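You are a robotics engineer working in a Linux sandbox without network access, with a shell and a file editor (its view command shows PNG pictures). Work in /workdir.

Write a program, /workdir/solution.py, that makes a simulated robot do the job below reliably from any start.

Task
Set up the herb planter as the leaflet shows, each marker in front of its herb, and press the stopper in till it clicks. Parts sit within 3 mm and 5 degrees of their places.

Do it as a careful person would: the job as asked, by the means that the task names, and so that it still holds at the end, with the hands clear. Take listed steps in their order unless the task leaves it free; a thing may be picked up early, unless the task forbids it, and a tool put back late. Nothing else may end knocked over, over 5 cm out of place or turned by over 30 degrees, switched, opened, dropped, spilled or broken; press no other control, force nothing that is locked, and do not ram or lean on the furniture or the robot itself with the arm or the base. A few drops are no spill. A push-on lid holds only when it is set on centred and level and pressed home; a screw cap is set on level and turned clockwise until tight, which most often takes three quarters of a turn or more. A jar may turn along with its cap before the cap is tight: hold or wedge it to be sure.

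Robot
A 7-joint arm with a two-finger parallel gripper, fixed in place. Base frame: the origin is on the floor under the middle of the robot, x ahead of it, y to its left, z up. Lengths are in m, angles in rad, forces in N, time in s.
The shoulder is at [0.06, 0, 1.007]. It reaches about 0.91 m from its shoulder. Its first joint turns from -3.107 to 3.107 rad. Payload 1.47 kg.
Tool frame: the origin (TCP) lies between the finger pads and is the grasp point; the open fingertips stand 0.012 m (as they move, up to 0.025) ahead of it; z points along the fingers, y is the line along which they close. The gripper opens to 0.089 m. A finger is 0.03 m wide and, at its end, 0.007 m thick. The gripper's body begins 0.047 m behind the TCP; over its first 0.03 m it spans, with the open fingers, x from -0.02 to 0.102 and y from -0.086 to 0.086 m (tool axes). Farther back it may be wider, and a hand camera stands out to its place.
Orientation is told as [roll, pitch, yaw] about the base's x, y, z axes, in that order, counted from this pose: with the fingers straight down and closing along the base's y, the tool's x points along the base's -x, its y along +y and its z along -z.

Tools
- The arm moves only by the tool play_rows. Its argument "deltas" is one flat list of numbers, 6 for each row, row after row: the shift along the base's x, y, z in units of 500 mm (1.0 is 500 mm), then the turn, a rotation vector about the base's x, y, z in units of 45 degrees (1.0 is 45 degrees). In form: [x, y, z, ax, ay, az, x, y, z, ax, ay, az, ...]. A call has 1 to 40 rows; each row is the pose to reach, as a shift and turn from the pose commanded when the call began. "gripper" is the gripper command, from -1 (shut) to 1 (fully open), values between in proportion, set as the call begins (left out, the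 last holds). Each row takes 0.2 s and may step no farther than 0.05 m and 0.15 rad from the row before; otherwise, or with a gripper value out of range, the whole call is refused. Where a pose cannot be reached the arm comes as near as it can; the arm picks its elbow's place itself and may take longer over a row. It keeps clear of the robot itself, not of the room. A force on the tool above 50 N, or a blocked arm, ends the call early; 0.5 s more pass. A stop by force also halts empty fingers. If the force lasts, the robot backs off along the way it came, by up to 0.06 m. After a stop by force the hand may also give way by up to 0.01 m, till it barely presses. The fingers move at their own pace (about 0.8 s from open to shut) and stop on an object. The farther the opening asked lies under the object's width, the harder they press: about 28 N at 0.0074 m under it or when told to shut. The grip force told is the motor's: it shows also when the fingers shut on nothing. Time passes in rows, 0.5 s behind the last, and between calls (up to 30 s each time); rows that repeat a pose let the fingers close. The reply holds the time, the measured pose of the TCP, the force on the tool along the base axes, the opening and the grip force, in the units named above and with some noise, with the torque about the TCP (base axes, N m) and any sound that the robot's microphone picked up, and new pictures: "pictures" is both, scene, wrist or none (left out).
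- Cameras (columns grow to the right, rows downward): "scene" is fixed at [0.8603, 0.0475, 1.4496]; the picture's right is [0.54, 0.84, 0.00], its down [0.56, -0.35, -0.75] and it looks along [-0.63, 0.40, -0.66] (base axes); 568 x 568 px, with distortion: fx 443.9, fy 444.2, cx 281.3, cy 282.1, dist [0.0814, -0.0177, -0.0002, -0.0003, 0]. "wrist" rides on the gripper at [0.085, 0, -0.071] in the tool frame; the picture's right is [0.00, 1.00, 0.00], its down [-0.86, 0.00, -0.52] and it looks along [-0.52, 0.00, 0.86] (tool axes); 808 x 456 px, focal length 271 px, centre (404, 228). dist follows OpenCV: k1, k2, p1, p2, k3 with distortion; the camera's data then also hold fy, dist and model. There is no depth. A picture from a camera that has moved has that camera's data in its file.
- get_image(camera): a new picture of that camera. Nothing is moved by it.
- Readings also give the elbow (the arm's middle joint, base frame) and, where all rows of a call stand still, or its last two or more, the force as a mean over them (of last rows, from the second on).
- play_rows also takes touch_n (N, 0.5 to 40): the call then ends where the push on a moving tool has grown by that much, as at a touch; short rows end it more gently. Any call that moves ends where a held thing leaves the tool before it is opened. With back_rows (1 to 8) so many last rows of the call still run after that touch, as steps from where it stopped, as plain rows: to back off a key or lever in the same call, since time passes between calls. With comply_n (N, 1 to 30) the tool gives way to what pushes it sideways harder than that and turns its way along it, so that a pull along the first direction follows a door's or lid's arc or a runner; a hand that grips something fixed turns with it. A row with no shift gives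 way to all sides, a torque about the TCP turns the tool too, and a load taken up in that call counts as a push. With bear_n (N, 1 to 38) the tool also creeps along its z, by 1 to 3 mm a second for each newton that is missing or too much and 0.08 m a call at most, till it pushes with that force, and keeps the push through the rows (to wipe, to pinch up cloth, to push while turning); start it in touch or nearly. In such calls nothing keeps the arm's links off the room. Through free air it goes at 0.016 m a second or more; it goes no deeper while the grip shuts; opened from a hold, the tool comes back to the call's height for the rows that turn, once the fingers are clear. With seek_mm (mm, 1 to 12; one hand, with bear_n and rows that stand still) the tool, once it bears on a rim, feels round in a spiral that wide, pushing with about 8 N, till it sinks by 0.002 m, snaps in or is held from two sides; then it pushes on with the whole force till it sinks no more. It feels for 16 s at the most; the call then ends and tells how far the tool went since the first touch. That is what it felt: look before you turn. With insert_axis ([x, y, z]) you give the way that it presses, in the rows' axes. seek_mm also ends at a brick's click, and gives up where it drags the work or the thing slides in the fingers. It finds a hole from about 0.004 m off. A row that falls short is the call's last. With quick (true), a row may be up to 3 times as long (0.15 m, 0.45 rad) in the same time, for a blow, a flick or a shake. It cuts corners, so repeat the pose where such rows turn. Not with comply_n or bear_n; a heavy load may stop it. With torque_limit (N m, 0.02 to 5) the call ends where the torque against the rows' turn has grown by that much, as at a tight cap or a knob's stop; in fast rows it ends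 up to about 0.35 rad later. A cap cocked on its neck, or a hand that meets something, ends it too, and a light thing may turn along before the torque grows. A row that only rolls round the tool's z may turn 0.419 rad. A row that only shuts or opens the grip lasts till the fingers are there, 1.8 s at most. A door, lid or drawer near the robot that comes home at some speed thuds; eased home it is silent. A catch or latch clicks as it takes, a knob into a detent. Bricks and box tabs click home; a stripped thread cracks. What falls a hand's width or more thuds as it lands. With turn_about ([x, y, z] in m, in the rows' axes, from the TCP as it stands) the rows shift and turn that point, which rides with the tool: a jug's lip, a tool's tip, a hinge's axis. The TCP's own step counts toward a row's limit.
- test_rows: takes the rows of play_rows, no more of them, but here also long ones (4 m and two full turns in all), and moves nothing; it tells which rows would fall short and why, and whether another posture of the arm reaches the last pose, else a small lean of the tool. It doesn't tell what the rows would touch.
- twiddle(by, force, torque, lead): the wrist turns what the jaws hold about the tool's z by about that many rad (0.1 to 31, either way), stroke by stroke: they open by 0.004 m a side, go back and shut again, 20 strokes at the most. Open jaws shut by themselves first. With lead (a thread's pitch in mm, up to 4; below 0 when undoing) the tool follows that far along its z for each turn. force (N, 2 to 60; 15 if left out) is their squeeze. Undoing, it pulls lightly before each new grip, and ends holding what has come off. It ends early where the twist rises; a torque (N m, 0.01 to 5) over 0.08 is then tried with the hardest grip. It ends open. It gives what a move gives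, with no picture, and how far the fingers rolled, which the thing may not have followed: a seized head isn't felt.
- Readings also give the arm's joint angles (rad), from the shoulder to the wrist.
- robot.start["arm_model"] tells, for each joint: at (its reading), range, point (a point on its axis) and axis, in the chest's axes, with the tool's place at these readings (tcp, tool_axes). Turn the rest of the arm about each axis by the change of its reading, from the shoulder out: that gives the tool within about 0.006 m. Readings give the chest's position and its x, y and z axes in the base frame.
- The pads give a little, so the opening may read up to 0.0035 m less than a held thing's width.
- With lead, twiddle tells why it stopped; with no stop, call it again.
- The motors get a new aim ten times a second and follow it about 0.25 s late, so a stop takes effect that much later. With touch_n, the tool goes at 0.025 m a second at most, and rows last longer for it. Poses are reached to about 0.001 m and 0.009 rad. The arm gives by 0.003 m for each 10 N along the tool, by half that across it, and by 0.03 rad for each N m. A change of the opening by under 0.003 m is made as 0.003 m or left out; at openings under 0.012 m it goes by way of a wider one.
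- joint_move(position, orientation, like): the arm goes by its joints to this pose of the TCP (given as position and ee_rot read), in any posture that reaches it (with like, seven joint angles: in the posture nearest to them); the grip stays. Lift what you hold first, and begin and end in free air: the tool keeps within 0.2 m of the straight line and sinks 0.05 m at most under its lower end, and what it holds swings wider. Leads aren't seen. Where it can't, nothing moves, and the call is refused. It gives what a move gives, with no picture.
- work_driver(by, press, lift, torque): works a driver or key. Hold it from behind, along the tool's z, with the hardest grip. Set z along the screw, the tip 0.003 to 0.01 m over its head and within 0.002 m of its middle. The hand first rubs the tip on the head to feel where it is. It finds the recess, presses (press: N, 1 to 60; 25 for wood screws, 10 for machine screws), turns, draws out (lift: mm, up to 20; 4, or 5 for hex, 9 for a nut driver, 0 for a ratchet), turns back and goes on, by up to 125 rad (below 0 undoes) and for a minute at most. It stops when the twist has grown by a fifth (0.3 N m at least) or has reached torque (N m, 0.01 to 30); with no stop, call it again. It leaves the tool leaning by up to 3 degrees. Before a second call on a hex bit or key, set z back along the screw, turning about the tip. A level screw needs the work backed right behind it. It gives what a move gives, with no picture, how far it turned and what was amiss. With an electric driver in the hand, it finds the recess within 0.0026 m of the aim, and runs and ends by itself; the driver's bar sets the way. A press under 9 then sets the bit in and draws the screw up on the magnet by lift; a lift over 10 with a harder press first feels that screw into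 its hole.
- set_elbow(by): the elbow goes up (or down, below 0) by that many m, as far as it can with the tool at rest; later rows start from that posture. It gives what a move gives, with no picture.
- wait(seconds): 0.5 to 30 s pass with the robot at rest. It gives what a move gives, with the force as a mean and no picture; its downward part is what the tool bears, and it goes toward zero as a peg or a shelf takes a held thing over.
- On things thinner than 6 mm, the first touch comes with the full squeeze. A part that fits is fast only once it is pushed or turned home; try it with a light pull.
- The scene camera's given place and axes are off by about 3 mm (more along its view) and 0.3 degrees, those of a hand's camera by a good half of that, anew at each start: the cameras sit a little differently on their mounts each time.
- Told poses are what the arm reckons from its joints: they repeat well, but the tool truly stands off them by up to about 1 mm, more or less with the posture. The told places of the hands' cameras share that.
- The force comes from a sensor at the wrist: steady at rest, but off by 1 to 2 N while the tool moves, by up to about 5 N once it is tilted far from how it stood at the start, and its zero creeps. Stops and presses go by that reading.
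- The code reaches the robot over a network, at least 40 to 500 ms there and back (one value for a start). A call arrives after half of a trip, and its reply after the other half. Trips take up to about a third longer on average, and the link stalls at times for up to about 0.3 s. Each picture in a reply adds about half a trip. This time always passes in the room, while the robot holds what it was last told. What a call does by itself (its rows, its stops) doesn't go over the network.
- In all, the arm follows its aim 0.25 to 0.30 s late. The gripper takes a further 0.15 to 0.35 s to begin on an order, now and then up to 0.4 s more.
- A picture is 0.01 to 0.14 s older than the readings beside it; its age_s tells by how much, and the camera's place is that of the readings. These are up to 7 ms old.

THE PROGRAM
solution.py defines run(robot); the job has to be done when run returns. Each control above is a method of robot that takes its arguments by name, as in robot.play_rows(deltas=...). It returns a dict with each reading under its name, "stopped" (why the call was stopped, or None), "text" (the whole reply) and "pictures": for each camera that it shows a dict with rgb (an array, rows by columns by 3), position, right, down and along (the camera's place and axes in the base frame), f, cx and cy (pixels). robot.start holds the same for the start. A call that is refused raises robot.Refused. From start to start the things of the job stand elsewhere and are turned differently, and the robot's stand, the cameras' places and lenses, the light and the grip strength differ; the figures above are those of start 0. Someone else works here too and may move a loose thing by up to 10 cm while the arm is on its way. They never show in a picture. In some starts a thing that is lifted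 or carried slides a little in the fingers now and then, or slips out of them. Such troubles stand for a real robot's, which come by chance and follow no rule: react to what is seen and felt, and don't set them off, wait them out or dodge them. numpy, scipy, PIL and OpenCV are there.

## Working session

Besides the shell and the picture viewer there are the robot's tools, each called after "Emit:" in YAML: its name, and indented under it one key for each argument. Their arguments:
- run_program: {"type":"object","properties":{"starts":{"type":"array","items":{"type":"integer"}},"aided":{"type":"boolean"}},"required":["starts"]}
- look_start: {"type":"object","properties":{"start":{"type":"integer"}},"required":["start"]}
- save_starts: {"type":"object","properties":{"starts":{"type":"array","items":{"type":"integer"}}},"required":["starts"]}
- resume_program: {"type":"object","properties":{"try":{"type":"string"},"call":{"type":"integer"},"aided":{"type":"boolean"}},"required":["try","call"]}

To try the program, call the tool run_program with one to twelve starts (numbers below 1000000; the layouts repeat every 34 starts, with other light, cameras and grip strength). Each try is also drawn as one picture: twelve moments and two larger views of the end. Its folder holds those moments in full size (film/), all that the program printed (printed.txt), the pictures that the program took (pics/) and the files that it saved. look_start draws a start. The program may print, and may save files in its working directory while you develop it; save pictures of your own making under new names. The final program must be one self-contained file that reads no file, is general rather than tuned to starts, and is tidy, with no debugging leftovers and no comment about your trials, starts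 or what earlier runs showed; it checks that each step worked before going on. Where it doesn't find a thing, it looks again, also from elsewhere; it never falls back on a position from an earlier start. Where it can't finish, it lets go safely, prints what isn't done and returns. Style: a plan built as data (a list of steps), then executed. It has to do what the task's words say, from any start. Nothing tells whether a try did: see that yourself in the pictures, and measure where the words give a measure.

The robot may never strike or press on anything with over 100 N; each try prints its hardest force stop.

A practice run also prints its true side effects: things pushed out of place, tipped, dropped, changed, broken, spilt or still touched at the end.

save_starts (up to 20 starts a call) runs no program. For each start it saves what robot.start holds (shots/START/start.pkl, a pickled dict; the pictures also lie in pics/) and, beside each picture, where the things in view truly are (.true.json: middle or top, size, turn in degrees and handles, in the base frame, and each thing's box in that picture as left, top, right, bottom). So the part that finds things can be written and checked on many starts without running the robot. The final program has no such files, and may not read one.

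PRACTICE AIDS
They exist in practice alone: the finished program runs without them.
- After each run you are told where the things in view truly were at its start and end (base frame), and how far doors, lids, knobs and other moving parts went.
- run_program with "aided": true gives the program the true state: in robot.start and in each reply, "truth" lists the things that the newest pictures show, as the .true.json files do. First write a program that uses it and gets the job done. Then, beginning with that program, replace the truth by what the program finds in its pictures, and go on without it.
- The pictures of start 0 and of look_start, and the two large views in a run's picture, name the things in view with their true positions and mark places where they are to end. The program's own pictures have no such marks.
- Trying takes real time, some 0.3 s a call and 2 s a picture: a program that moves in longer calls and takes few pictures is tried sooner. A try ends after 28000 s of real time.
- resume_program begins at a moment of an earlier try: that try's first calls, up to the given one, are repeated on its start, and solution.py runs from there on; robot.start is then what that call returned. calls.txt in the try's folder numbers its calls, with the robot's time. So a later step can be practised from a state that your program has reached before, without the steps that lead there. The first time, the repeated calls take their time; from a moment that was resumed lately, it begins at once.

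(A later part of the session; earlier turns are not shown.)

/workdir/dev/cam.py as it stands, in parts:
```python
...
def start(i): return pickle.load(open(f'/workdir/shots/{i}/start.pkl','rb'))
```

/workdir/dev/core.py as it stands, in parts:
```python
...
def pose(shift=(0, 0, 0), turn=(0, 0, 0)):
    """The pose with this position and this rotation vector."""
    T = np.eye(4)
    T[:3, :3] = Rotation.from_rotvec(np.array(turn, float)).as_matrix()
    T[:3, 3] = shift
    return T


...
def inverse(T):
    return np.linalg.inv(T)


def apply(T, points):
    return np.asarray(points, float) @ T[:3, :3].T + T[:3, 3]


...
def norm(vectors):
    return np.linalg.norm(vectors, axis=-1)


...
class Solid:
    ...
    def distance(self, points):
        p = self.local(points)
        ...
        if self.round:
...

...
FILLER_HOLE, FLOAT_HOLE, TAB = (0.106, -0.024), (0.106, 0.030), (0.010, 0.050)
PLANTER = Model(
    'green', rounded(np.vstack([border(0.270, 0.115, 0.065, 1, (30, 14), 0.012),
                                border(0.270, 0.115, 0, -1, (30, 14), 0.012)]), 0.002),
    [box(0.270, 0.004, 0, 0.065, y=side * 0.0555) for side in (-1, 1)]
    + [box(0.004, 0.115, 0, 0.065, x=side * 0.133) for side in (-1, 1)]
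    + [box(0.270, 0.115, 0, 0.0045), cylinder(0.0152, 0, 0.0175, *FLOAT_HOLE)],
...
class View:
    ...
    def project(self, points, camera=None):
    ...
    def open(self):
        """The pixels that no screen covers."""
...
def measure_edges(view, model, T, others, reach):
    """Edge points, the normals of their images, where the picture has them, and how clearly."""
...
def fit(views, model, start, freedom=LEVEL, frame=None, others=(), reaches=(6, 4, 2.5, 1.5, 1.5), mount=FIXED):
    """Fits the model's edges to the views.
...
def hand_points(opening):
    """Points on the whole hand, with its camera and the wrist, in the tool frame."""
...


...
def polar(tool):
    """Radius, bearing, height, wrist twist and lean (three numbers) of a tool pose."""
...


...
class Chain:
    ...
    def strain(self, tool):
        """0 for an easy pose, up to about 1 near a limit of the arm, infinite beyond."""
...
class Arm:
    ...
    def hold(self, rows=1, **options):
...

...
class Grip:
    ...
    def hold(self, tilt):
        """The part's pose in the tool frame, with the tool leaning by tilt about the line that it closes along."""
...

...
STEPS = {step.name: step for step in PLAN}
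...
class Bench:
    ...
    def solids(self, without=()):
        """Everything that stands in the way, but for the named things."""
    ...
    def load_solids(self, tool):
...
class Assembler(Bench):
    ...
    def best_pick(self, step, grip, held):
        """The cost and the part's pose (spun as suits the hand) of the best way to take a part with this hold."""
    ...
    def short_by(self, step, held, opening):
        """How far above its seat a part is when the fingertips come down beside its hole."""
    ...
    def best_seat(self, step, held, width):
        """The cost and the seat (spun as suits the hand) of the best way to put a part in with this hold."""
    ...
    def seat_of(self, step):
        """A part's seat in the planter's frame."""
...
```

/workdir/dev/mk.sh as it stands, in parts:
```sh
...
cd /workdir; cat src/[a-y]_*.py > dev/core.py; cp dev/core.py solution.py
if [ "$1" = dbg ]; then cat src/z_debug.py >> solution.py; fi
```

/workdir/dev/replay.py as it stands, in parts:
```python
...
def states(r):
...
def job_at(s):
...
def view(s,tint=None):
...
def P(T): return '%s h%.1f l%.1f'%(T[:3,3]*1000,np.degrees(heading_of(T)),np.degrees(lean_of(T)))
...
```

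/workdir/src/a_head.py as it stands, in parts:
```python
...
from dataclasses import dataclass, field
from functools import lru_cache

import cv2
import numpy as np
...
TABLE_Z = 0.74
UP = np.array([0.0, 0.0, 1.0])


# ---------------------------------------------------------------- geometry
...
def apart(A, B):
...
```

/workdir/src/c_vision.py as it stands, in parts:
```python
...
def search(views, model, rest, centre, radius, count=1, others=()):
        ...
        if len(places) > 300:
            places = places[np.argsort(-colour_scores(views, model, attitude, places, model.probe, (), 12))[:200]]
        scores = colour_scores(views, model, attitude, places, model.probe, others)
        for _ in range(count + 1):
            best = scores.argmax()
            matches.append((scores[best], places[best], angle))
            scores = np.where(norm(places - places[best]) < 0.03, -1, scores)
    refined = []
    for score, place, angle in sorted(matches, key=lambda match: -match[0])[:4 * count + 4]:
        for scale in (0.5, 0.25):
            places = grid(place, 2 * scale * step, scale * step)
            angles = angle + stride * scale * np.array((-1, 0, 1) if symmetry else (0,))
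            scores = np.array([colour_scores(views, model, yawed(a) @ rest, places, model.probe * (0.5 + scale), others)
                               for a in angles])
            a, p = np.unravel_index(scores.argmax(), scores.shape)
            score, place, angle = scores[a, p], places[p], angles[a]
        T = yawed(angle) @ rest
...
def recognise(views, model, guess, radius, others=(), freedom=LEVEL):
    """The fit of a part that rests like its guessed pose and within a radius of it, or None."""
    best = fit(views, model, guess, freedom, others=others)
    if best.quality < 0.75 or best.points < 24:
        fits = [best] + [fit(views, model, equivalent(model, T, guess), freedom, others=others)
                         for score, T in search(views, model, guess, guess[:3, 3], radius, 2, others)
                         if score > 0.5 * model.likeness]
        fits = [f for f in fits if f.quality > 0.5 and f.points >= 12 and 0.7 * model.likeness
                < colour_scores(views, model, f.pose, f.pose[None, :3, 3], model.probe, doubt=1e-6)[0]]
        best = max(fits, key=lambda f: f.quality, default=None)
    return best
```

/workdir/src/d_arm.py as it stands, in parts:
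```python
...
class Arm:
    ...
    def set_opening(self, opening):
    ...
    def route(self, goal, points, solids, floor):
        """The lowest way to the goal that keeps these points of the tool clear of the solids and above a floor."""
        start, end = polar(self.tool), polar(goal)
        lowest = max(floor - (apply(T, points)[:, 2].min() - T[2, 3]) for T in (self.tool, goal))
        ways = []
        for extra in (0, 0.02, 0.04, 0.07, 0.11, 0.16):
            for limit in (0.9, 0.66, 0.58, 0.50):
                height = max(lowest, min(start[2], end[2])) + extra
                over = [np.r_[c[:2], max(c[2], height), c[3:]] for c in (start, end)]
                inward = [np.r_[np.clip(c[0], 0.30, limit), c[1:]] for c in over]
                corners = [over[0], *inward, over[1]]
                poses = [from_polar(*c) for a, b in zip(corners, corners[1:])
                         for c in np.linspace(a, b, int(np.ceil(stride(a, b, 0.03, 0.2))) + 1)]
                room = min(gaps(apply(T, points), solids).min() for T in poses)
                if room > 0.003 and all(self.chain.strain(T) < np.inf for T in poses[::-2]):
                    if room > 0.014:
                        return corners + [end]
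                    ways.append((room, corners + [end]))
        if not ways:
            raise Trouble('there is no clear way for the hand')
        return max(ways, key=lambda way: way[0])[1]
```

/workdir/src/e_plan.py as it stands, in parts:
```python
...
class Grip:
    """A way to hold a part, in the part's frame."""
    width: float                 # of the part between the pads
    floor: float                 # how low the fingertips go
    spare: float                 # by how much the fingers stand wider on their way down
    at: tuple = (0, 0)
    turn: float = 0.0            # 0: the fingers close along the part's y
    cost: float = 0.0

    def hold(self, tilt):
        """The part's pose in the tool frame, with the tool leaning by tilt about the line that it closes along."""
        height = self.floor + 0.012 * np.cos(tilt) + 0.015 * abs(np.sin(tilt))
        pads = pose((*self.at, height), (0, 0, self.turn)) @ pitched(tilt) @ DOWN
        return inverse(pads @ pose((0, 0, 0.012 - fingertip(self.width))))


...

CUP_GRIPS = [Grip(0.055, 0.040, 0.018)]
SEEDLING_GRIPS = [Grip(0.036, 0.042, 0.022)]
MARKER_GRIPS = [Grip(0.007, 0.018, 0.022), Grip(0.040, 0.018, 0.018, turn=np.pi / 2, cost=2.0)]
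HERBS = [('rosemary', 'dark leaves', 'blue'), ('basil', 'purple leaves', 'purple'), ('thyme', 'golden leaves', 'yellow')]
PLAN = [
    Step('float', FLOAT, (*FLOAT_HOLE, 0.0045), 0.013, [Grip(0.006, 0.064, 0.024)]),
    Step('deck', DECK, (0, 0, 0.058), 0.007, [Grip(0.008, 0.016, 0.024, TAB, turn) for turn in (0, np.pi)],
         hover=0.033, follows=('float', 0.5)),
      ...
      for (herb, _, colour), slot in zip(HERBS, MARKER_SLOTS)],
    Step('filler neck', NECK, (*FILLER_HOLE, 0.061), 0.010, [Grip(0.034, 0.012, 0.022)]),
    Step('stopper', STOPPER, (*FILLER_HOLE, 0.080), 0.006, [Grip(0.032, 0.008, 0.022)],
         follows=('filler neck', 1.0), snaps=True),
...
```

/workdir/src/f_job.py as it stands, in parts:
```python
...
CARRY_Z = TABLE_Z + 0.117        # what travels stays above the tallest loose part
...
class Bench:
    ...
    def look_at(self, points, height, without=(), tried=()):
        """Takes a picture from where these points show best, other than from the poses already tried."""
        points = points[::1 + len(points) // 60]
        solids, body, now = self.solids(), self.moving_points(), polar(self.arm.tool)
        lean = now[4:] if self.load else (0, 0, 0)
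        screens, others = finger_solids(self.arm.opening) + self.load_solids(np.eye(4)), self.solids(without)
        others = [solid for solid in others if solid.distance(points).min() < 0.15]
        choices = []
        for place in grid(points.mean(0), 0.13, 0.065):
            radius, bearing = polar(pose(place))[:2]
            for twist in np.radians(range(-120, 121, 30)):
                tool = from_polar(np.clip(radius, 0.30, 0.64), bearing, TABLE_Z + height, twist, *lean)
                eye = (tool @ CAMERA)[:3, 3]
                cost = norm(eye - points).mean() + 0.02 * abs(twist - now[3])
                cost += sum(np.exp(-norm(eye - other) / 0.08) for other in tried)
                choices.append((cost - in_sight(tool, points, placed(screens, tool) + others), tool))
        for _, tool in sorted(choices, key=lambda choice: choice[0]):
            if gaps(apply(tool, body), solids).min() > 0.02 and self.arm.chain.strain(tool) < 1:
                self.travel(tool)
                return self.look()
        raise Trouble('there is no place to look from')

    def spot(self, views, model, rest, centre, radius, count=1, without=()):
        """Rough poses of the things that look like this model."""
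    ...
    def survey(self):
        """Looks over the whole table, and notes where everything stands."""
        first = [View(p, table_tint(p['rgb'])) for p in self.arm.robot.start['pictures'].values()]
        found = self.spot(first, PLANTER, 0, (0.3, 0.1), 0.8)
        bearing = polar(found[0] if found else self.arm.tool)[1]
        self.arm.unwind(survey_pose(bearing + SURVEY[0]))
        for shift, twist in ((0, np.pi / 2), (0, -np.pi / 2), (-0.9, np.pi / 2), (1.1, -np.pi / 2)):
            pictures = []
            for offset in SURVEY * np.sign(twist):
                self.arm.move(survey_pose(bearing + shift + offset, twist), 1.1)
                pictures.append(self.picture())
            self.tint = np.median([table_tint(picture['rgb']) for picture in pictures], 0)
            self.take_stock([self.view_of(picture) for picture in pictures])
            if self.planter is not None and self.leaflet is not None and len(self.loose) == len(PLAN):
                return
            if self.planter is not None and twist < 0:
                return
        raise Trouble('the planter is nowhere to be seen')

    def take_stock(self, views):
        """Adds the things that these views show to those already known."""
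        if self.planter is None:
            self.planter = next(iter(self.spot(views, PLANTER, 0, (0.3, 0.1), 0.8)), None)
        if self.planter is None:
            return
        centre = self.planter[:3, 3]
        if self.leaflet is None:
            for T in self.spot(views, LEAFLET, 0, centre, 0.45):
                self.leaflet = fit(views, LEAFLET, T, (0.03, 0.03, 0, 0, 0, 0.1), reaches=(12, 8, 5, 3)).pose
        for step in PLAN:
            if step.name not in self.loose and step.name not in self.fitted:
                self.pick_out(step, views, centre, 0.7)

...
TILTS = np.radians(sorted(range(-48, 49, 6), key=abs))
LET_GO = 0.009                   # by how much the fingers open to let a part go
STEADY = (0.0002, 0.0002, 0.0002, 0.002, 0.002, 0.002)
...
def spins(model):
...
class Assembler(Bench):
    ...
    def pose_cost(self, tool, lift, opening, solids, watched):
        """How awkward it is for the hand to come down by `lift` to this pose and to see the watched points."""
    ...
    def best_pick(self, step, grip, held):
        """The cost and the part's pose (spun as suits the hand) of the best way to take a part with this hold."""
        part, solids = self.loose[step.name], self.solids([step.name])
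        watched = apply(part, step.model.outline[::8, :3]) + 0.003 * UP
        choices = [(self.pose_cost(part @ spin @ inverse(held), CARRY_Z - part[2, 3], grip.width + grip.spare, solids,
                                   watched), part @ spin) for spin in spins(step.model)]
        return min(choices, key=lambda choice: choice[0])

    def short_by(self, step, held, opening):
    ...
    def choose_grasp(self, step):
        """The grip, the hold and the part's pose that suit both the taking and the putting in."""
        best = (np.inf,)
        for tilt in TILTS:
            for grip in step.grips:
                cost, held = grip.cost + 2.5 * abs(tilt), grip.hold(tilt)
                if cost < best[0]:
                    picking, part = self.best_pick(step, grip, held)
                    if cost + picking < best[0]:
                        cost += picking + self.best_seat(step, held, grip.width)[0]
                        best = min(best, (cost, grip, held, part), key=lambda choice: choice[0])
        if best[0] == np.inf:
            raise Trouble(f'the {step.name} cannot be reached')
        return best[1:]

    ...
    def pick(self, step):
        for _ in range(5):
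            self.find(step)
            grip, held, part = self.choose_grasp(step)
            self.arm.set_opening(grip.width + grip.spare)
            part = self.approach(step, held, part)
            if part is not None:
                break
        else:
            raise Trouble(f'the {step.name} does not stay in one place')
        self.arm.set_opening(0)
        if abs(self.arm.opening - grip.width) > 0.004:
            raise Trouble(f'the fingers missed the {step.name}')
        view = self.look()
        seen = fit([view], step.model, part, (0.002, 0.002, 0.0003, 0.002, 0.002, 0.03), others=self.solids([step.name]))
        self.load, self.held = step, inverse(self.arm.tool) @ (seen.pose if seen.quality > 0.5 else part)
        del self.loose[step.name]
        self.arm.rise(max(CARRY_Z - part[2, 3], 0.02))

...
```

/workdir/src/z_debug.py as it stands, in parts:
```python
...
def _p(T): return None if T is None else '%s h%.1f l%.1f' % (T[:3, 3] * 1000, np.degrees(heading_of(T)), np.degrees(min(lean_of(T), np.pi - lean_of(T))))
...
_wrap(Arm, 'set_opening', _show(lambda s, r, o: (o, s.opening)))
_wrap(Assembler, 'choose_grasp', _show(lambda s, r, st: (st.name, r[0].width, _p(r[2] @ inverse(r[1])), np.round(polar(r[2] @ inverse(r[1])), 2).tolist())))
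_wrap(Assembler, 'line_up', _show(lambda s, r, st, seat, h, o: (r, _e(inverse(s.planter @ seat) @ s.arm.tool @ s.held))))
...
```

```bash
cd /workdir && sed -n '/== .*float/,$p' runs/014_start7/log.txt | cut -c1-170; cat > tmp/f3.py <<'E'
from replay import *
S=states('014'); j=job_at(S[23]); j.fitted['float']=pose(STEPS['float'].seat); j.load=None
step=STEPS['deck']
for grip in step.grips:
    held=grip.hold(0)
    print(j.best_pick(step,grip,held)[0], j.best_seat(step,held,grip.width)[0], j.short_by(step,held,grip.width))
    tool=j.planter@j.seat_of(step)@inverse(held)
    print(np.round(polar(tool),2), j.arm.chain.strain(tool))
    pts=apply(tool,hand_points(0.017))
    print([(round(s.distance(pts).min()*1000,1),np.round(s.half*1000)) for s in j.solids(['deck']) if s.distance(pts).min()<0.01])
E
dev/py tmp/f3.py
```

```text
[c28 p14 t88] ==  float
[c28 p14 t88]    choose_grasp ('float', 0.006, '[495.4 204.6 828.8] h90.0 l0.0', [0.48, 0.44, 0.83, 2.01, 0.0, -0.0, 0.0]) 3.6s
[c29 p14 t93]    set_opening (0.03, 0.03) 3.0s
[c30 p14 t96]    travel ('[495.4 204.6 882. ] h90.0 l0.0', [-1.52, -0.44, 1.86, 2.1, 0.51, 0.98, 1.64]) 2.4s
[c31 p15 t97]       fit float 1 q0.91 n76 [493.9 207.5 740. ] h89.7 l0.0 d [2.8 1.5 0. ] r[ 0.   0.  -0.3] TRUE d[ 1.1 -0.5 -0.5] yaw -23.0 tilt 0
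[c33 p15 t100]    lower ('16.3', 4, '[494.1 206.8 865.8] h89.9 l0.2', [-0.3, 0.3, -0.1]) 1.2s
[c34 p16 t101]       fit float 1 q0.87 n77 [494.  207.6 740. ] h89.3 l0.0 d [ 0.1 -0.1  0. ] r[ 0.   0.  -0.4] TRUE d[ 1.  -0.6 -0.5] yaw -23.0 tilt 0
[c36 p16 t105]    lower ('37.0', 4, '[494.2 208.2 828.9] h89.4 l0.3', [-0.1, 0.0, 0.3]) 1.6s
[c37 p16 t106]    set_opening (0, 0.006) 1.2s
[c38 p17 t108]       fit float 1 q0.87 n54 [494.1 207.9 740. ] h89.3 l0.0 d [ 0.3 -0.1  0. ] r[ 0.  0. -0.] TRUE d[ 1.9 -0.9  0.5] yaw -23.0 tilt 0
[c40 p17 t116]    travel ('[481.5 355.9 945.8] h137.0 l0.4', [-1.58, -0.49, 2.1, 1.72, 0.45, 1.19, 1.15]) 4.3s
[c41 p18 t117]       fit float 1 q0.81 n54 [481.2 356.  857.2] h136.9 l0.2 d [ 0.  -0.1  0. ] r[-0. -0.  0.] TRUE d[ 1.6 -0.9  0.3] yaw 24.0 tilt 0
[c41 p18 t117]       fit planter 1 q0.72 n48 [383.3 405.9 740. ] h-43.1 l0.0 d [-0.1 -0.7  0. ] r[ 0.  0. -0.] TRUE d[ 2.7  0.1 -0.5] yaw -43.0 tilt 0
[c41 p18 t117]       search planter 1 ['0.66 [380.8 406.4 740. ] h-41.3 l0.0', '0.52 [455.8 340.4 740. ] h-44.9 l0.0'] 0.7s
[c41 p18 t117]       fit planter 1 q0.70 n48 [383.3 405.9 740. ] h-43.1 l0.0 d [2.1 1.3 0. ] r[ 0.   0.  -1.8] TRUE d[ 2.7  0.1 -0.5] yaw -43.0 tilt 0
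[c41 p18 t117]       fit planter 1 q0.53 n55 [455.1 339.2 740. ] h-42.8 l0.0 d [ 0.3 -1.3  0. ] r[0.  0.  2.1] TRUE d[-69.1  66.8  -0.5] yaw -43.0 tilt 0
[c43 p19 t121]       fit float 1 q0.71 n36 [480.9 355.4 761.4] h136.9 l0.2 d [-0. -0. -0.] r[-0.  0.  0.] TRUE d[ 2.  -0.3  0.1] yaw 24.0 tilt 0
[c43 p19 t121]       fit planter 1 q0.60 n33 [383.5 406.7 740. ] h-43.2 l0.0 d [-0.4  0.7  0. ] r[ 0.   0.  -0.1] TRUE d[ 2.5 -0.7 -0.5] yaw -43.0 tilt 0
[c43 p19 t121]       search planter 1 ['0.46 [476.3 321.9 740. ] h-39.5 l0.0', '0.37 [419.3 360.9 740. ] h-35.9 l0.0'] 0.5s
[c43 p19 t121]       fit planter 1 q0.44 n38 [475.1 320.7 740. ] h-43.1 l0.0 d [-0.1 -1.6  0. ] r[ 0.   0.  -3.6] TRUE d[-89.1  85.3  -0.5] yaw -43.0 tilt 0
[c43 p19 t121]       fit planter 1 q0.09 n45 [419.8 361.7 740. ] h-36.5 l0.0 d [0.  0.9 0. ] r[ 0.   0.  -0.6] TRUE d[-33.8  44.3  -0.5] yaw -43.0 tilt 0
[c45 p20 t124]       fit float 1 q0.65 n36 [481.6 356.3 761.2] h136.9 l0.3 d [ 0. -0.  0.] r[-0. -0.  0.] TRUE d[ 2.7 -0.2  0.3] yaw 24.0 tilt 1
[c45 p20 t124]       fit planter 1 q0.68 n32 [383.5 406.7 740. ] h-43.3 l0.0 d [ 0. -0.  0.] r[ 0.   0.  -0.1] TRUE d[ 2.5 -0.7 -0.5] yaw -43.0 tilt 0
[c45 p20 t124]       search planter 1 ['0.48 [482.5 313.7 740. ] h-41.4 l0.0', '0.44 [458.5 334.7 740. ] h-41.4 l0.0'] 0.5s
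[c45 p20 t124]       fit planter 1 q0.36 n37 [482.4 313.6 740. ] h-43.2 l0.0 d [-0.  -0.2  0. ] r[ 0.   0.  -1.8] TRUE d[-96.4  92.4  -0.5] yaw -43.0 tilt 0
[c45 p20 t124]       fit planter 1 q0.36 n37 [459.2 335.5 740. ] h-43.2 l0.0 d [0. 1. 0.] r[ 0.   0.  -1.9] TRUE d[-73.2  70.5  -0.5] yaw -43.0 tilt 0
[c47 p21 t127]       fit float 1 q0.72 n33 [481.4 355.2 761.4] h136.4 l0.4 d [ 0. -0. -0.] r[-0. -0.  0.] TRUE d[ 2.5 -0.5  0.1] yaw 24.0 tilt 0
[c47 p21 t127]       fit planter 1 q0.65 n32 [383.4 406.7 740. ] h-43.1 l0.0 d [-0. -0.  0.] r[0.  0.  0.2] TRUE d[ 2.6 -0.7 -0.5] yaw -43.0 tilt 0
[c47 p21 t127]       search planter 1 ['0.48 [482.5 313.7 740. ] h-41.5 l0.0', '0.42 [458.5 334.7 740. ] h131.3 l0.0'] 0.3s
[c47 p21 t127]       fit planter 1 q0.36 n37 [482.6 313.8 740. ] h-43.2 l0.0 d [0.  0.3 0. ] r[ 0.   0.  -1.7] TRUE d[-96.6  92.2  -0.5] yaw -43.0 tilt 0
[c47 p21 t127]       fit planter 1 q0.39 n38 [459.4 335.6 740. ] h-43.4 l0.0 d [-0.1  1.3  0. ] r[0.  0.  5.3] TRUE d[-73.4  70.4  -0.5] yaw -43.0 tilt 0
[c49 p22 t130]       fit float 1 q0.69 n39 [480.6 356.2 761.7] h136.9 l0.2 d [-0. -0. -0.] r[-0.  0.  0.] TRUE d[ 2.3 -1.1 -0.2] yaw 25.0 tilt 0
[c49 p22 t130]       fit planter 1 q0.77 n32 [383.4 406.8 740. ] h-43.2 l0.0 d [-0.1  0.1  0. ] r[ 0.   0.  -0.1] TRUE d[ 2.6 -0.8 -0.5] yaw -43.0 tilt 0
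[c49 p22 t130]    line_up (True, '[ 0.5  0.4 17.2] r[ 0.1 -0.2  0.1]') 18.2s
[c50 p22 t132]    lower ('19.2', 5, '[481.5 355.8 833.9] h136.9 l0.3', [-1.1, -0.3, 4.0]) 2.7s
[c51 p22 t134]    set_opening (0.014599999999999998, 0.0148) 1.7s
[c53 p23 t138]       fit planter 1 q0.66 n40 [383.  405.4 740. ] h-42.4 l0.0 d [ 0.7 -1.3  0. ] r[0.  0.  0.8] TRUE d[ 3.   0.6 -0.5] yaw -43.0 tilt 0
[c53 p23 t138]       search planter 1 ['0.52 [386.4 409.8 740. ] h133.2 l0.0', '0.47 [467.4 322.8 740. ] h-41.4 l0.0'] 0.6s
[c53 p23 t138]       fit planter 1 q0.65 n40 [383.2 405.5 740. ] h-42.6 l0.0 d [ 1.  -5.3  0. ] r[0.  0.  4.2] TRUE d[ 2.8  0.5 -0.5] yaw -43.0 tilt 0
[c53 p23 t138]       fit planter 1 q0.12 n44 [466.6 322.1 740. ] h-44.8 l0.0 d [-0.1 -1.   0. ] r[ 0.   0.  -3.4] TRUE d[-80.6  83.9  -0.5] yaw -43.0 tilt 0
[c53 p23 t138]       fit float 1 q0.70 n48 [481.4 356.7 744.7] h137.6 l0.2 d [ 0.5 -0.4  0.2] r[0.  0.2 0. ] TRUE d[ 1.7 -0.8 -0.2] yaw 25.0 tilt 0
[c53 p23 t138]    inspect ('float', '[ 0.5 -0.4  0.2] r[0.  0.2 0. ]') 0.0s
[c53 p23 t138] ==  deck
[c53 p23 t138] TROUBLE the deck cannot be reached ['run', 'do', 'pick', 'choose_grasp']
inf 0.8301713335315676 0
[ 0.57  0.87  0.84 -1.51  0.   -0.    0.  ] 0.0
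[(np.float64(8.6), array([135.,   2.,  32.]))]
inf 0.559901063261298 0
[ 0.57  0.87  0.84  1.63  0.   -0.    0.  ] 0.0
[(np.float64(8.6), array([135.,   2.,  32.]))]
```

```bash
cd /workdir && grep -n "travel\|calibrate\|orient\|search" runs/014_start7/log.txt | cut -c1-170 | head -40; python3 - <<'E'
import pickle
s=pickle.load(open('/workdir/shots/0/start.pkl','rb'))
print(s['arm_model']['range'])
E
cat runs/014_start7/calls.txt | cut -c1-150 | head -30
```

```text
1:[c0 p1 t0]       search planter 2 ['0.91 [387. 406. 740.] h136.8 l0.0'] 0.8s
2:[c9 p5 t20]       search planter 4 ['0.94 [384. 406. 740.] h136.8 l0.0'] 1.5s
3:[c9 p5 t20]       search leaflet 4 ['0.87 [538.9 600.9 740. ] h-35.0 l0.0'] 4.0s
5:[c9 p5 t20]       search float 4 ['0.75 [495.4 204.6 740. ] h-0.0 l0.0'] 1.6s
6:[c9 p5 t20]       search deck 4 ['0.93 [286.5 298.5 740. ] h-41.4 l0.0'] 5.9s
7:[c9 p5 t20]       search rosemary cup 4 ['0.59 [490.5 487.  740. ] h-0.0 l0.0'] 0.5s
8:[c9 p5 t20]       search rosemary cup 4 ['0.59 [490.5 487.  740. ] h-0.0 l0.0', '0.55 [103.5 439.  740. ] h-0.0 l0.0'] 0.4s
9:[c9 p5 t20]       search rosemary cup 4 ['0.59 [490.5 487.  740. ] h-0.0 l0.0', '0.55 [103.5 439.  740. ] h-0.0 l0.0', '0.20 [300.  122.5 740. ] h-0.0 l0.0'] 0.5s
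10:[c9 p5 t20]       search rosemary seedling 4 ['0.47 [145.9 552.2 740. ] h-0.0 l0.0'] 0.2s
11:[c9 p5 t20]       search basil seedling 4 ['0.61 [106.5 625.4 740. ] h-0.0 l0.0'] 0.2s
12:[c9 p5 t20]       search thyme seedling 4 ['0.17 [222.8 661.  740. ] h-0.0 l0.0'] 0.2s
13:[c9 p5 t20]       search rosemary marker 4 ['0.49 [568.7 198.8 744. ] h52.5 l0.0'] 0.8s
14:[c9 p5 t20]       search basil marker 4 ['0.51 [482.4  91.  744. ] h52.5 l0.0'] 1.0s
15:[c9 p5 t20]       search thyme marker 4 ['0.74 [525.6 146.3 744. ] h52.5 l0.0'] 1.5s
16:[c9 p5 t20]       search filler neck 4 ['0.87 [685.9 139.4 740. ] h-0.0 l0.0'] 1.7s
17:[c9 p5 t20]       search stopper 4 ['0.64 [656.2 358.8 740. ] h-0.0 l0.0'] 0.2s
18:[c18 p9 t61]       search rosemary cup 4 ['0.59 [100.5 440.5 740. ] h-0.0 l0.0', '0.58 [306. 613. 740.] h-0.0 l0.0', '0.46 [489. 496. 740.] h-0.0 l0.0'] 1.0s
19:[c18 p9 t61]       search thyme seedling 4 ['0.50 [228.4 668.5 740. ] h-0.0 l0.0'] 0.2s
20:[c19 p9 t67]    travel ('[261.6 296.5 930. ] h4.6 l0.0', [0.12, -0.48, 0.79, 2.47, 0.39, 1.05, -2.57]) 3.2s
21:[c21 p10 t72]    travel ('[282.7 323.2 930. ] h-81.3 l0.0', [-0.28, -0.53, 1.13, 2.35, 0.54, 1.11, -1.2]) 2.6s
22:[c23 p11 t78]    travel ('[311.3 301.6 930. ] h-173.0 l0.0', [-0.35, -0.51, 1.12, 2.35, 0.52, 1.1, 0.34]) 2.8s
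23:[c25 p12 t83]    travel ('[291.3 274.  930. ] h101.0 l0.0', [-0.22, -0.62, 0.98, 2.45, 0.56, 1.13, 1.78]) 2.9s
26:[c26 p13 t84]    calibrate ('[-1.1  1.6  0. ] r[-0.  -0.   0.1]', array([-0.7, -0. ,  1.1])) 20.1s
27:[c27 p13 t87]    travel ('[384. 406. 930.] h111.4 l0.0', [-1.22, -0.44, 1.97, 1.88, 0.46, 1.13, 1.77]) 1.8s
29:[c28 p14 t88]    orient_planter [383.8 406.4 740. ] h-43.1 l0.0 4.2s
33:[c30 p14 t96]    travel ('[495.4 204.6 882. ] h90.0 l0.0', [-1.52, -0.44, 1.86, 2.1, 0.51, 0.98, 1.64]) 2.4s
40:[c40 p17 t116]    travel ('[481.5 355.9 945.8] h137.0 l0.4', [-1.58, -0.49, 2.1, 1.72, 0.45, 1.19, 1.15]) 4.3s
43:[c41 p18 t117]       search planter 1 ['0.66 [380.8 406.4 740. ] h-41.3 l0.0', '0.52 [455.8 340.4 740. ] h-44.9 l0.0'] 0.7s
48:[c43 p19 t121]       search planter 1 ['0.46 [476.3 321.9 740. ] h-39.5 l0.0', '0.37 [419.3 360.9 740. ] h-35.9 l0.0'] 0.5s
53:[c45 p20 t124]       search planter 1 ['0.48 [482.5 313.7 740. ] h-41.4 l0.0', '0.44 [458.5 334.7 740. ] h-41.4 l0.0'] 0.5s
58:[c47 p21 t127]       search planter 1 ['0.48 [482.5 313.7 740. ] h-41.5 l0.0', '0.42 [458.5 334.7 740. ] h131.3 l0.0'] 0.3s
67:[c53 p23 t138]       search planter 1 ['0.52 [386.4 409.8 740. ] h133.2 l0.0', '0.47 [467.4 322.8 740. ] h-41.4 l0.0'] 0.6s
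[[-3.05433, 3.05433], [-2.02458, 2.05949], [-3.05433, 3.05433], [-0.05236, 3.15905], [-3.05433, 3.05433], [-1.65806, 3.10669], [-3.05433, 3.05433]]
1 6.8 s joint_move
2 7.9 s play_rows
3 8.8 s play_rows
4 11.6 s play_rows
5 12.5 s play_rows
6 15.3 s play_rows
7 16.2 s play_rows
8 19.1 s play_rows
9 20.0 s play_rows
10 46.5 s play_rows
11 49.4 s play_rows
12 50.3 s play_rows
13 53.1 s play_rows
14 54.0 s play_rows
15 56.8 s play_rows
16 57.7 s play_rows
17 60.5 s play_rows
18 61.4 s play_rows
19 67.0 s play_rows
20 67.9 s play_rows
21 72.2 s play_rows
22 73.1 s play_rows
23 77.6 s play_rows
24 78.5 s play_rows
25 82.8 s play_rows
26 83.7 s play_rows
27 86.7 s play_rows
28 87.6 s play_rows
29 93.4 s play_rows
30 96.1 s play_rows
```

```bash
cd /workdir && cat > tmp/f4.py <<'E'
from replay import *
def full(v,items,gain=1.0,k=1):
    im=np.clip(cv2.resize(v.lens['rgb'][:,:,::-1],None,fx=k,fy=k,interpolation=cv2.INTER_CUBIC).astype(float)*gain,0,255).astype(np.uint8)
    for model,T,others in items:
        pt,nr,found,cl=measure_edges(v,model,T,others,2.5)
        for p,f,c in zip(v.project(pt),found,cl):
            good=c>0.3 and norm(p-f)<0.8
            cv2.circle(im,tuple(np.round((p*k+(k-1)/2)*8).astype(int)),12,(0,255,0) if good else (0,0,255),-1,cv2.LINE_AA,3)
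            if not good: cv2.circle(im,tuple(np.round((f*k+(k-1)/2)*8).astype(int)),8,(255,0,0),-1,cv2.LINE_AA,3)
    return im
if __name__=='__main__':
  S=states('014'); ims=[]
  for p in (14,18,19,23):
    s=S[p]; v=view(s); j=job_at(s)
    oth=j.solids(['planter'])+j.load_solids(s['tool'])
    f=fit([v],PLANTER,S[20]['planter'],others=oth)
    print(f.quality,P(f.pose))
    ims.append(full(v,[(PLANTER,f.pose,oth)]))
  sgrid(ims,2)
E
dev/py tmp/f4.py
```

```text
0.9589041 [383.8  406.36 740.  ] h-43.1 l0.0
0.70270723 [383.27 405.92 740.  ] h-43.1 l0.0
0.6013318 [383.43 406.67 740.  ] h-43.1 l0.0
0.66360843 [382.99 405.42 740.  ] h-42.4 l0.0
```

View /workdir/tmp/a.png

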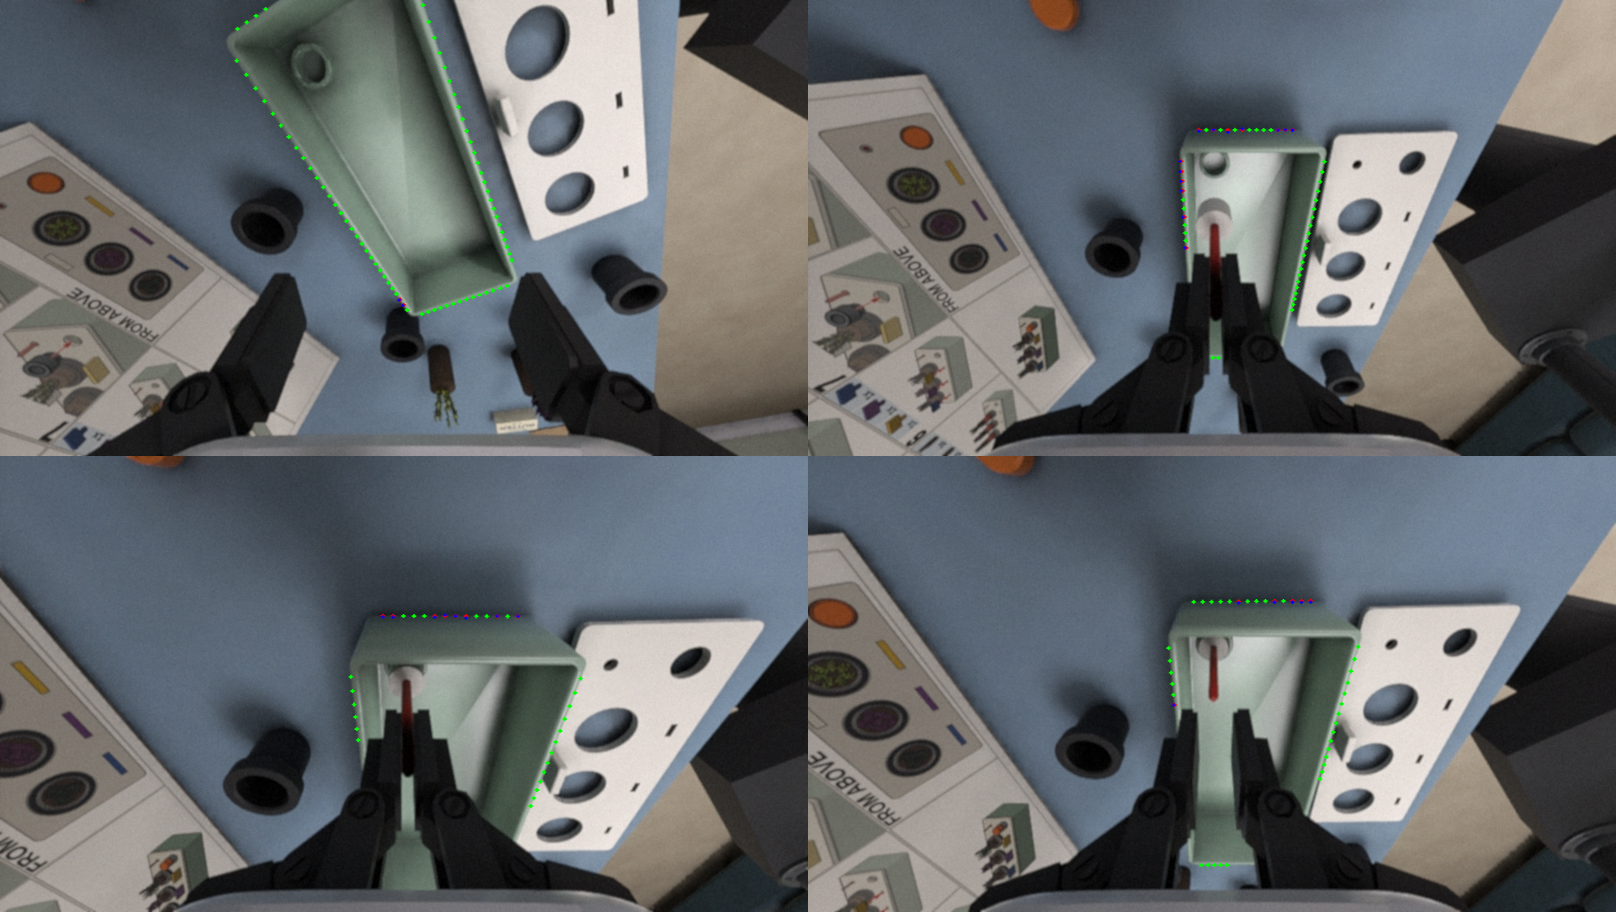

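```bash
cd /workdir && cat > dev/sub.py <<'E'
def sub(f,a,b,n=1):
    f='/workdir/src/'+f
    s=open(f).read(); assert s.count(a)>=1,(f,a); open(f,'w').write(s.replace(a,b) if n==0 else s.replace(a,b,n))
E
cat > tmp/e.py <<'E'
from sub import sub
sub('e_plan.py',"    spare: float                 # by how much the fingers stand wider on their way down\n","")
sub('e_plan.py',"Grip(0.055, 0.040, 0.018)","Grip(0.055, 0.040)")
sub('e_plan.py',"Grip(0.036, 0.042, 0.022)","Grip(0.036, 0.042)")
sub('e_plan.py',"[Grip(0.007, 0.018, 0.022), Grip(0.040, 0.018, 0.018, turn","[Grip(0.007, 0.018), Grip(0.040, 0.018, turn")
sub('e_plan.py',"Grip(0.006, 0.064, 0.024)","Grip(0.006, 0.064)")
sub('e_plan.py',"Grip(0.008, 0.016, 0.024, TAB","Grip(0.008, 0.016, TAB")
sub('e_plan.py',"Grip(0.034, 0.012, 0.022)","Grip(0.034, 0.012)")
sub('e_plan.py',"Grip(0.032, 0.008, 0.022)","Grip(0.032, 0.008)")
sub('f_job.py','''        """The cost and the part's pose (spun as suits the hand) of the best way to take a part with this hold."""
        part, solids = self.loose[step.name], self.solids([step.name])
        watched = apply(part, step.model.outline[::8, :3]) + 0.003 * UP
        choices = [(self.pose_cost(part @ spin @ inverse(held), CARRY_Z - part[2, 3], grip.width + grip.spare, solids,
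                                   watched), part @ spin) for spin in spins(step.model)]
        return min(choices, key=lambda choice: choice[0])
''','''        """The best way to take a part with this hold: its cost, the opening, and the part spun as suits the hand."""
        part, solids = self.loose[step.name], self.solids([step.name])
        watched = apply(part, step.model.outline[::8, :3]) + 0.003 * UP
        choices = []
        for spare, cost in SPARES:
            if min(choices, key=first, default=[np.inf])[0] > cost:
                choices += [(cost + self.pose_cost(part @ spin @ inverse(held), CARRY_Z - part[2, 3], grip.width + spare,
                                                   solids, watched), grip.width + spare, part @ spin)
                            for spin in spins(step.model)]
        return min(choices, key=first)
''')
sub('f_job.py',"LET_GO = ","SPARES = ((0.020, 0.0), (0.010, 1.0))    # by how much the fingers stand wider on their way down, and its cost\nLET_GO = ")
sub('f_job.py','''        """The grip, the hold and the part's pose that suit both the taking and the putting in."""''','''        """The grip, hold, opening and pose of the part that suit both the taking and the putting in."""''')
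sub('f_job.py',"picking, part = self.best_pick","picking, opening, part = self.best_pick")
sub('f_job.py',"(cost, grip, held, part), key","(cost, grip, held, opening, part), key")
sub('f_job.py',"""            grip, held, part = self.choose_grasp(step)
            self.arm.set_opening(grip.width + grip.spare)""","""            grip, held, opening, part = self.choose_grasp(step)
            self.arm.set_opening(opening)""")
sub('f_job.py',"key=lambda choice: choice[0]","key=first",0)
sub('f_job.py',"first = [View","views = [View")
sub('f_job.py',"self.spot(first,","self.spot(views,")
sub('a_head.py',"from functools import lru_cache\n","from functools import lru_cache\nfrom operator import itemgetter\n")
sub('a_head.py',"UP = np.array([0.0, 0.0, 1.0])\n","UP = np.array([0.0, 0.0, 1.0])\nby_score = itemgetter(0)\n")
sub('f_job.py',"key=first","key=by_score",0)
sub('c_vision.py',"key=lambda match: -match[0]","key=by_score, reverse=True",0)
sub('d_arm.py',"key=lambda way: way[0]","key=by_score",0)
sub('z_debug.py',"_p(r[2] @ inverse(r[1])), np.round(polar(r[2] @ inverse(r[1])), 2)","r[2], _p(r[3] @ inverse(r[1])), np.round(polar(r[3] @ inverse(r[1])), 2)")
sub('c_vision.py',"best = max(fits, key=lambda f: f.quality, default=None)","best = max(fits, key=lambda f: f.quality + 0.15 * (apart(f.pose, guess) < 0.005), default=None)")
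E
dev/py tmp/e.py && dev/mk.sh dbg
```

```text
(no output)
```

Emit:
run_program:
  starts: [7]
  aided: true

```text
start 7: the program ran to its end; ended at 893 s after 356 calls; force stops 0; side effects: none; picture: runs/015_start7/film.png
truly, at the start (base frame, m): green herb planter middle [0.386, 0.406, 0.772], turned -43.0 degrees; water level float middle [0.495, 0.207, 0.784], turned -23.0 degrees; planter deck middle [0.285, 0.301, 0.757], turned -42.0 degrees; planting cup middle [0.104, 0.438, 0.766], turned -74.0 degrees; rosemary seedling middle [0.148, 0.552, 0.791], turned -52.0 degrees; rosemary marker middle [0.568, 0.199, 0.762], turned 52.0 degrees; planting cup middle [0.31, 0.613, 0.766], turned 48.0 degrees; purple basil seedling middle [0.107, 0.624, 0.791], turned 129.0 degrees; basil marker middle [0.486, 0.095, 0.762], turned 52.0 degrees; planting cup middle [0.491, 0.495, 0.766], turned 87.0 degrees; golden thyme seedling middle [0.231, 0.665, 0.791], turned 152.0 degrees; thyme marker middle [0.527, 0.147, 0.762], turned 52.0 degrees; filler neck middle [0.688, 0.139, 0.752], turned 135.0 degrees; filler stopper middle [0.657, 0.361, 0.749], turned -7.0 degrees; marker holder middle [0.527, 0.147, 0.749], turned -38.0 degrees
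truly, at the end (base frame, m): green herb planter middle [0.386, 0.406, 0.772], turned -43.0 degrees; water level float middle [0.484, 0.355, 0.789], turned 24.0 degrees; planter deck middle [0.386, 0.406, 0.815], turned -43.0 degrees; planting cup middle [0.428, 0.384, 0.797], turned -176.0 degrees; rosemary seedling middle [0.325, 0.482, 0.826], turned 96.0 degrees; rosemary marker middle [0.289, 0.443, 0.815], turned -43.0 degrees; planting cup middle [0.377, 0.432, 0.797], turned 81.0 degrees; purple basil seedling middle [0.376, 0.432, 0.826], turned 111.0 degrees; basil marker middle [0.341, 0.394, 0.815], turned 137.0 degrees; planting cup middle [0.325, 0.481, 0.797], turned 164.0 degrees; golden thyme seedling middle [0.428, 0.384, 0.826], turned 121.0 degrees; thyme marker middle [0.392, 0.346, 0.815], turned 137.0 degrees; filler neck middle [0.448, 0.316, 0.813], turned -164.0 degrees; filler stopper middle [0.448, 0.316, 0.83], turned 174.0 degrees; marker holder middle [0.526, 0.147, 0.749], turned -38.0 degrees; leaflet middle [0.598, 0.689, 0.873], turned -35.0 degrees
9  32.4  50.5] tilt 0 yaw -176.0
[c126 p46]    truly in hand planting cup [-54.7  32.7  50.4] was [ 1.9 -1.7 -1. ] tilt 0 yaw 81.0
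[c127 p46]    truly in hand planting cup [ 2.2 -1.3 -1. ] was [-54.7  32.7  50.4] tilt 0 yaw -176.0
[c127 p46]    truly in hand planting cup [-59.3  33.1   5.5] was [ 2.2 -1.3 -1. ] tilt 0 yaw 81.0
[c128 p46]    truly in hand planting cup [ 2.1 -1.6 -0.9] was [-59.3  33.1   5.5] tilt 0 yaw -176.0
[c128 p46]    truly in hand planting cup [-59.3  32.8   5.8] was [ 2.1 -1.6 -0.9] tilt 0 yaw 81.0
[c141 p50]    truly in hand rosemary seedling [3.  2.2 0.2] was [ 3.1 -0.7  0.5] tilt 0 yaw 35.0
[c142 p50]    truly in hand rosemary seedling [-0.4  1.8  0.2] was [3.  2.2 0.2] tilt 0 yaw 97.0
[c143 p51]    SLID rosemary seedling [ 0.7  0.2 -2.7] r[0. 0. 0.]
[c144 p51]    truly in hand rosemary seedling [ 0.6  1.8 -2.4] was [-0.5  1.9  0.6] tilt 0 yaw 97.0
[c147 p52]    truly in hand rosemary seedling [0.5 2.2 2. ] was [ 0.7  1.9 -2.1] tilt 0 yaw 96.0
[c165 p58]    truly in hand purple basil seedling [-0.2  0.3  4.1] was [-0.   0.1  0. ] tilt 0 yaw 111.0
[c194 p68]    truly in hand golden thyme seedling [ 0.9 -2.   4.3] was [ 2.2 -1.4  0.4] tilt 0 yaw 121.0
[c210 p72]    truly in hand rosemary marker [-0.8  1.5  2.2] was [-1.3  0.1 -0.6] tilt 0 yaw -12.0
[c212 p73]    SLID rosemary marker [-0.   3.6 -5. ] r[ 2.7  0.  -0. ]
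[c213 p73]    truly in hand rosemary marker [ 4.   1.2 -1.3] was [1.  1.1 3.3] tilt 3 yaw -43.0
[c276 p94]    truly in hand basil marker [1.4 1.5 4.5] was [ 1.6 -1.   0.3] tilt 0 yaw 136.0
[c277 p95]    SLID basil marker [ 0.1  4.1 -7.9] r[ 2.4  0.  -0. ]
[c278 p95]    truly in hand basil marker [ 4.8  1.7 -3. ] was [1.1 0.9 5.1] tilt 3 yaw 137.0
[c279 p96]    SLID basil marker [ 0.  -3.5 -0.4] r[-7.3 -0.   0. ]
[c287 p99]    truly in hand basil marker [ 0.9  0.3 -1.9] was [ 3.9  0.9 -4. ] tilt 0 yaw 137.0
[c301 p103]    truly in hand thyme marker [ 0.8  1.8 -0.1] was [ 1.5  0.  -0.2] tilt 0 yaw 137.0
[c303 p104]    SLID thyme marker [ 0.   3.9 -1.3] r[ 5.5 -0.1  0.1]
[c304 p104]    truly in hand thyme marker [ 3.2  2.  -1.3] was [0.9 2.6 0.3] tilt 5 yaw 137.0
[c305 p105]    SLID thyme marker [-0.  -4.7 -1. ] r[-11.1   0.   -0. ]
[c306 p105]    truly in hand thyme marker [ 2.   2.3 -3. ] was [ 3.5  2.  -1. ] tilt 6 yaw 137.0
[c346 p117]    truly in hand filler stopper [ 0.   2.3 -0.4] was [-1.7 -0.1  0.3] tilt 0 yaw -88.0
[c347 p117]    truly in hand filler stopper [ 2.1 -0.2 -0.8] was [ 0.   2.3 -0.4] tilt 0 yaw 174.0
```

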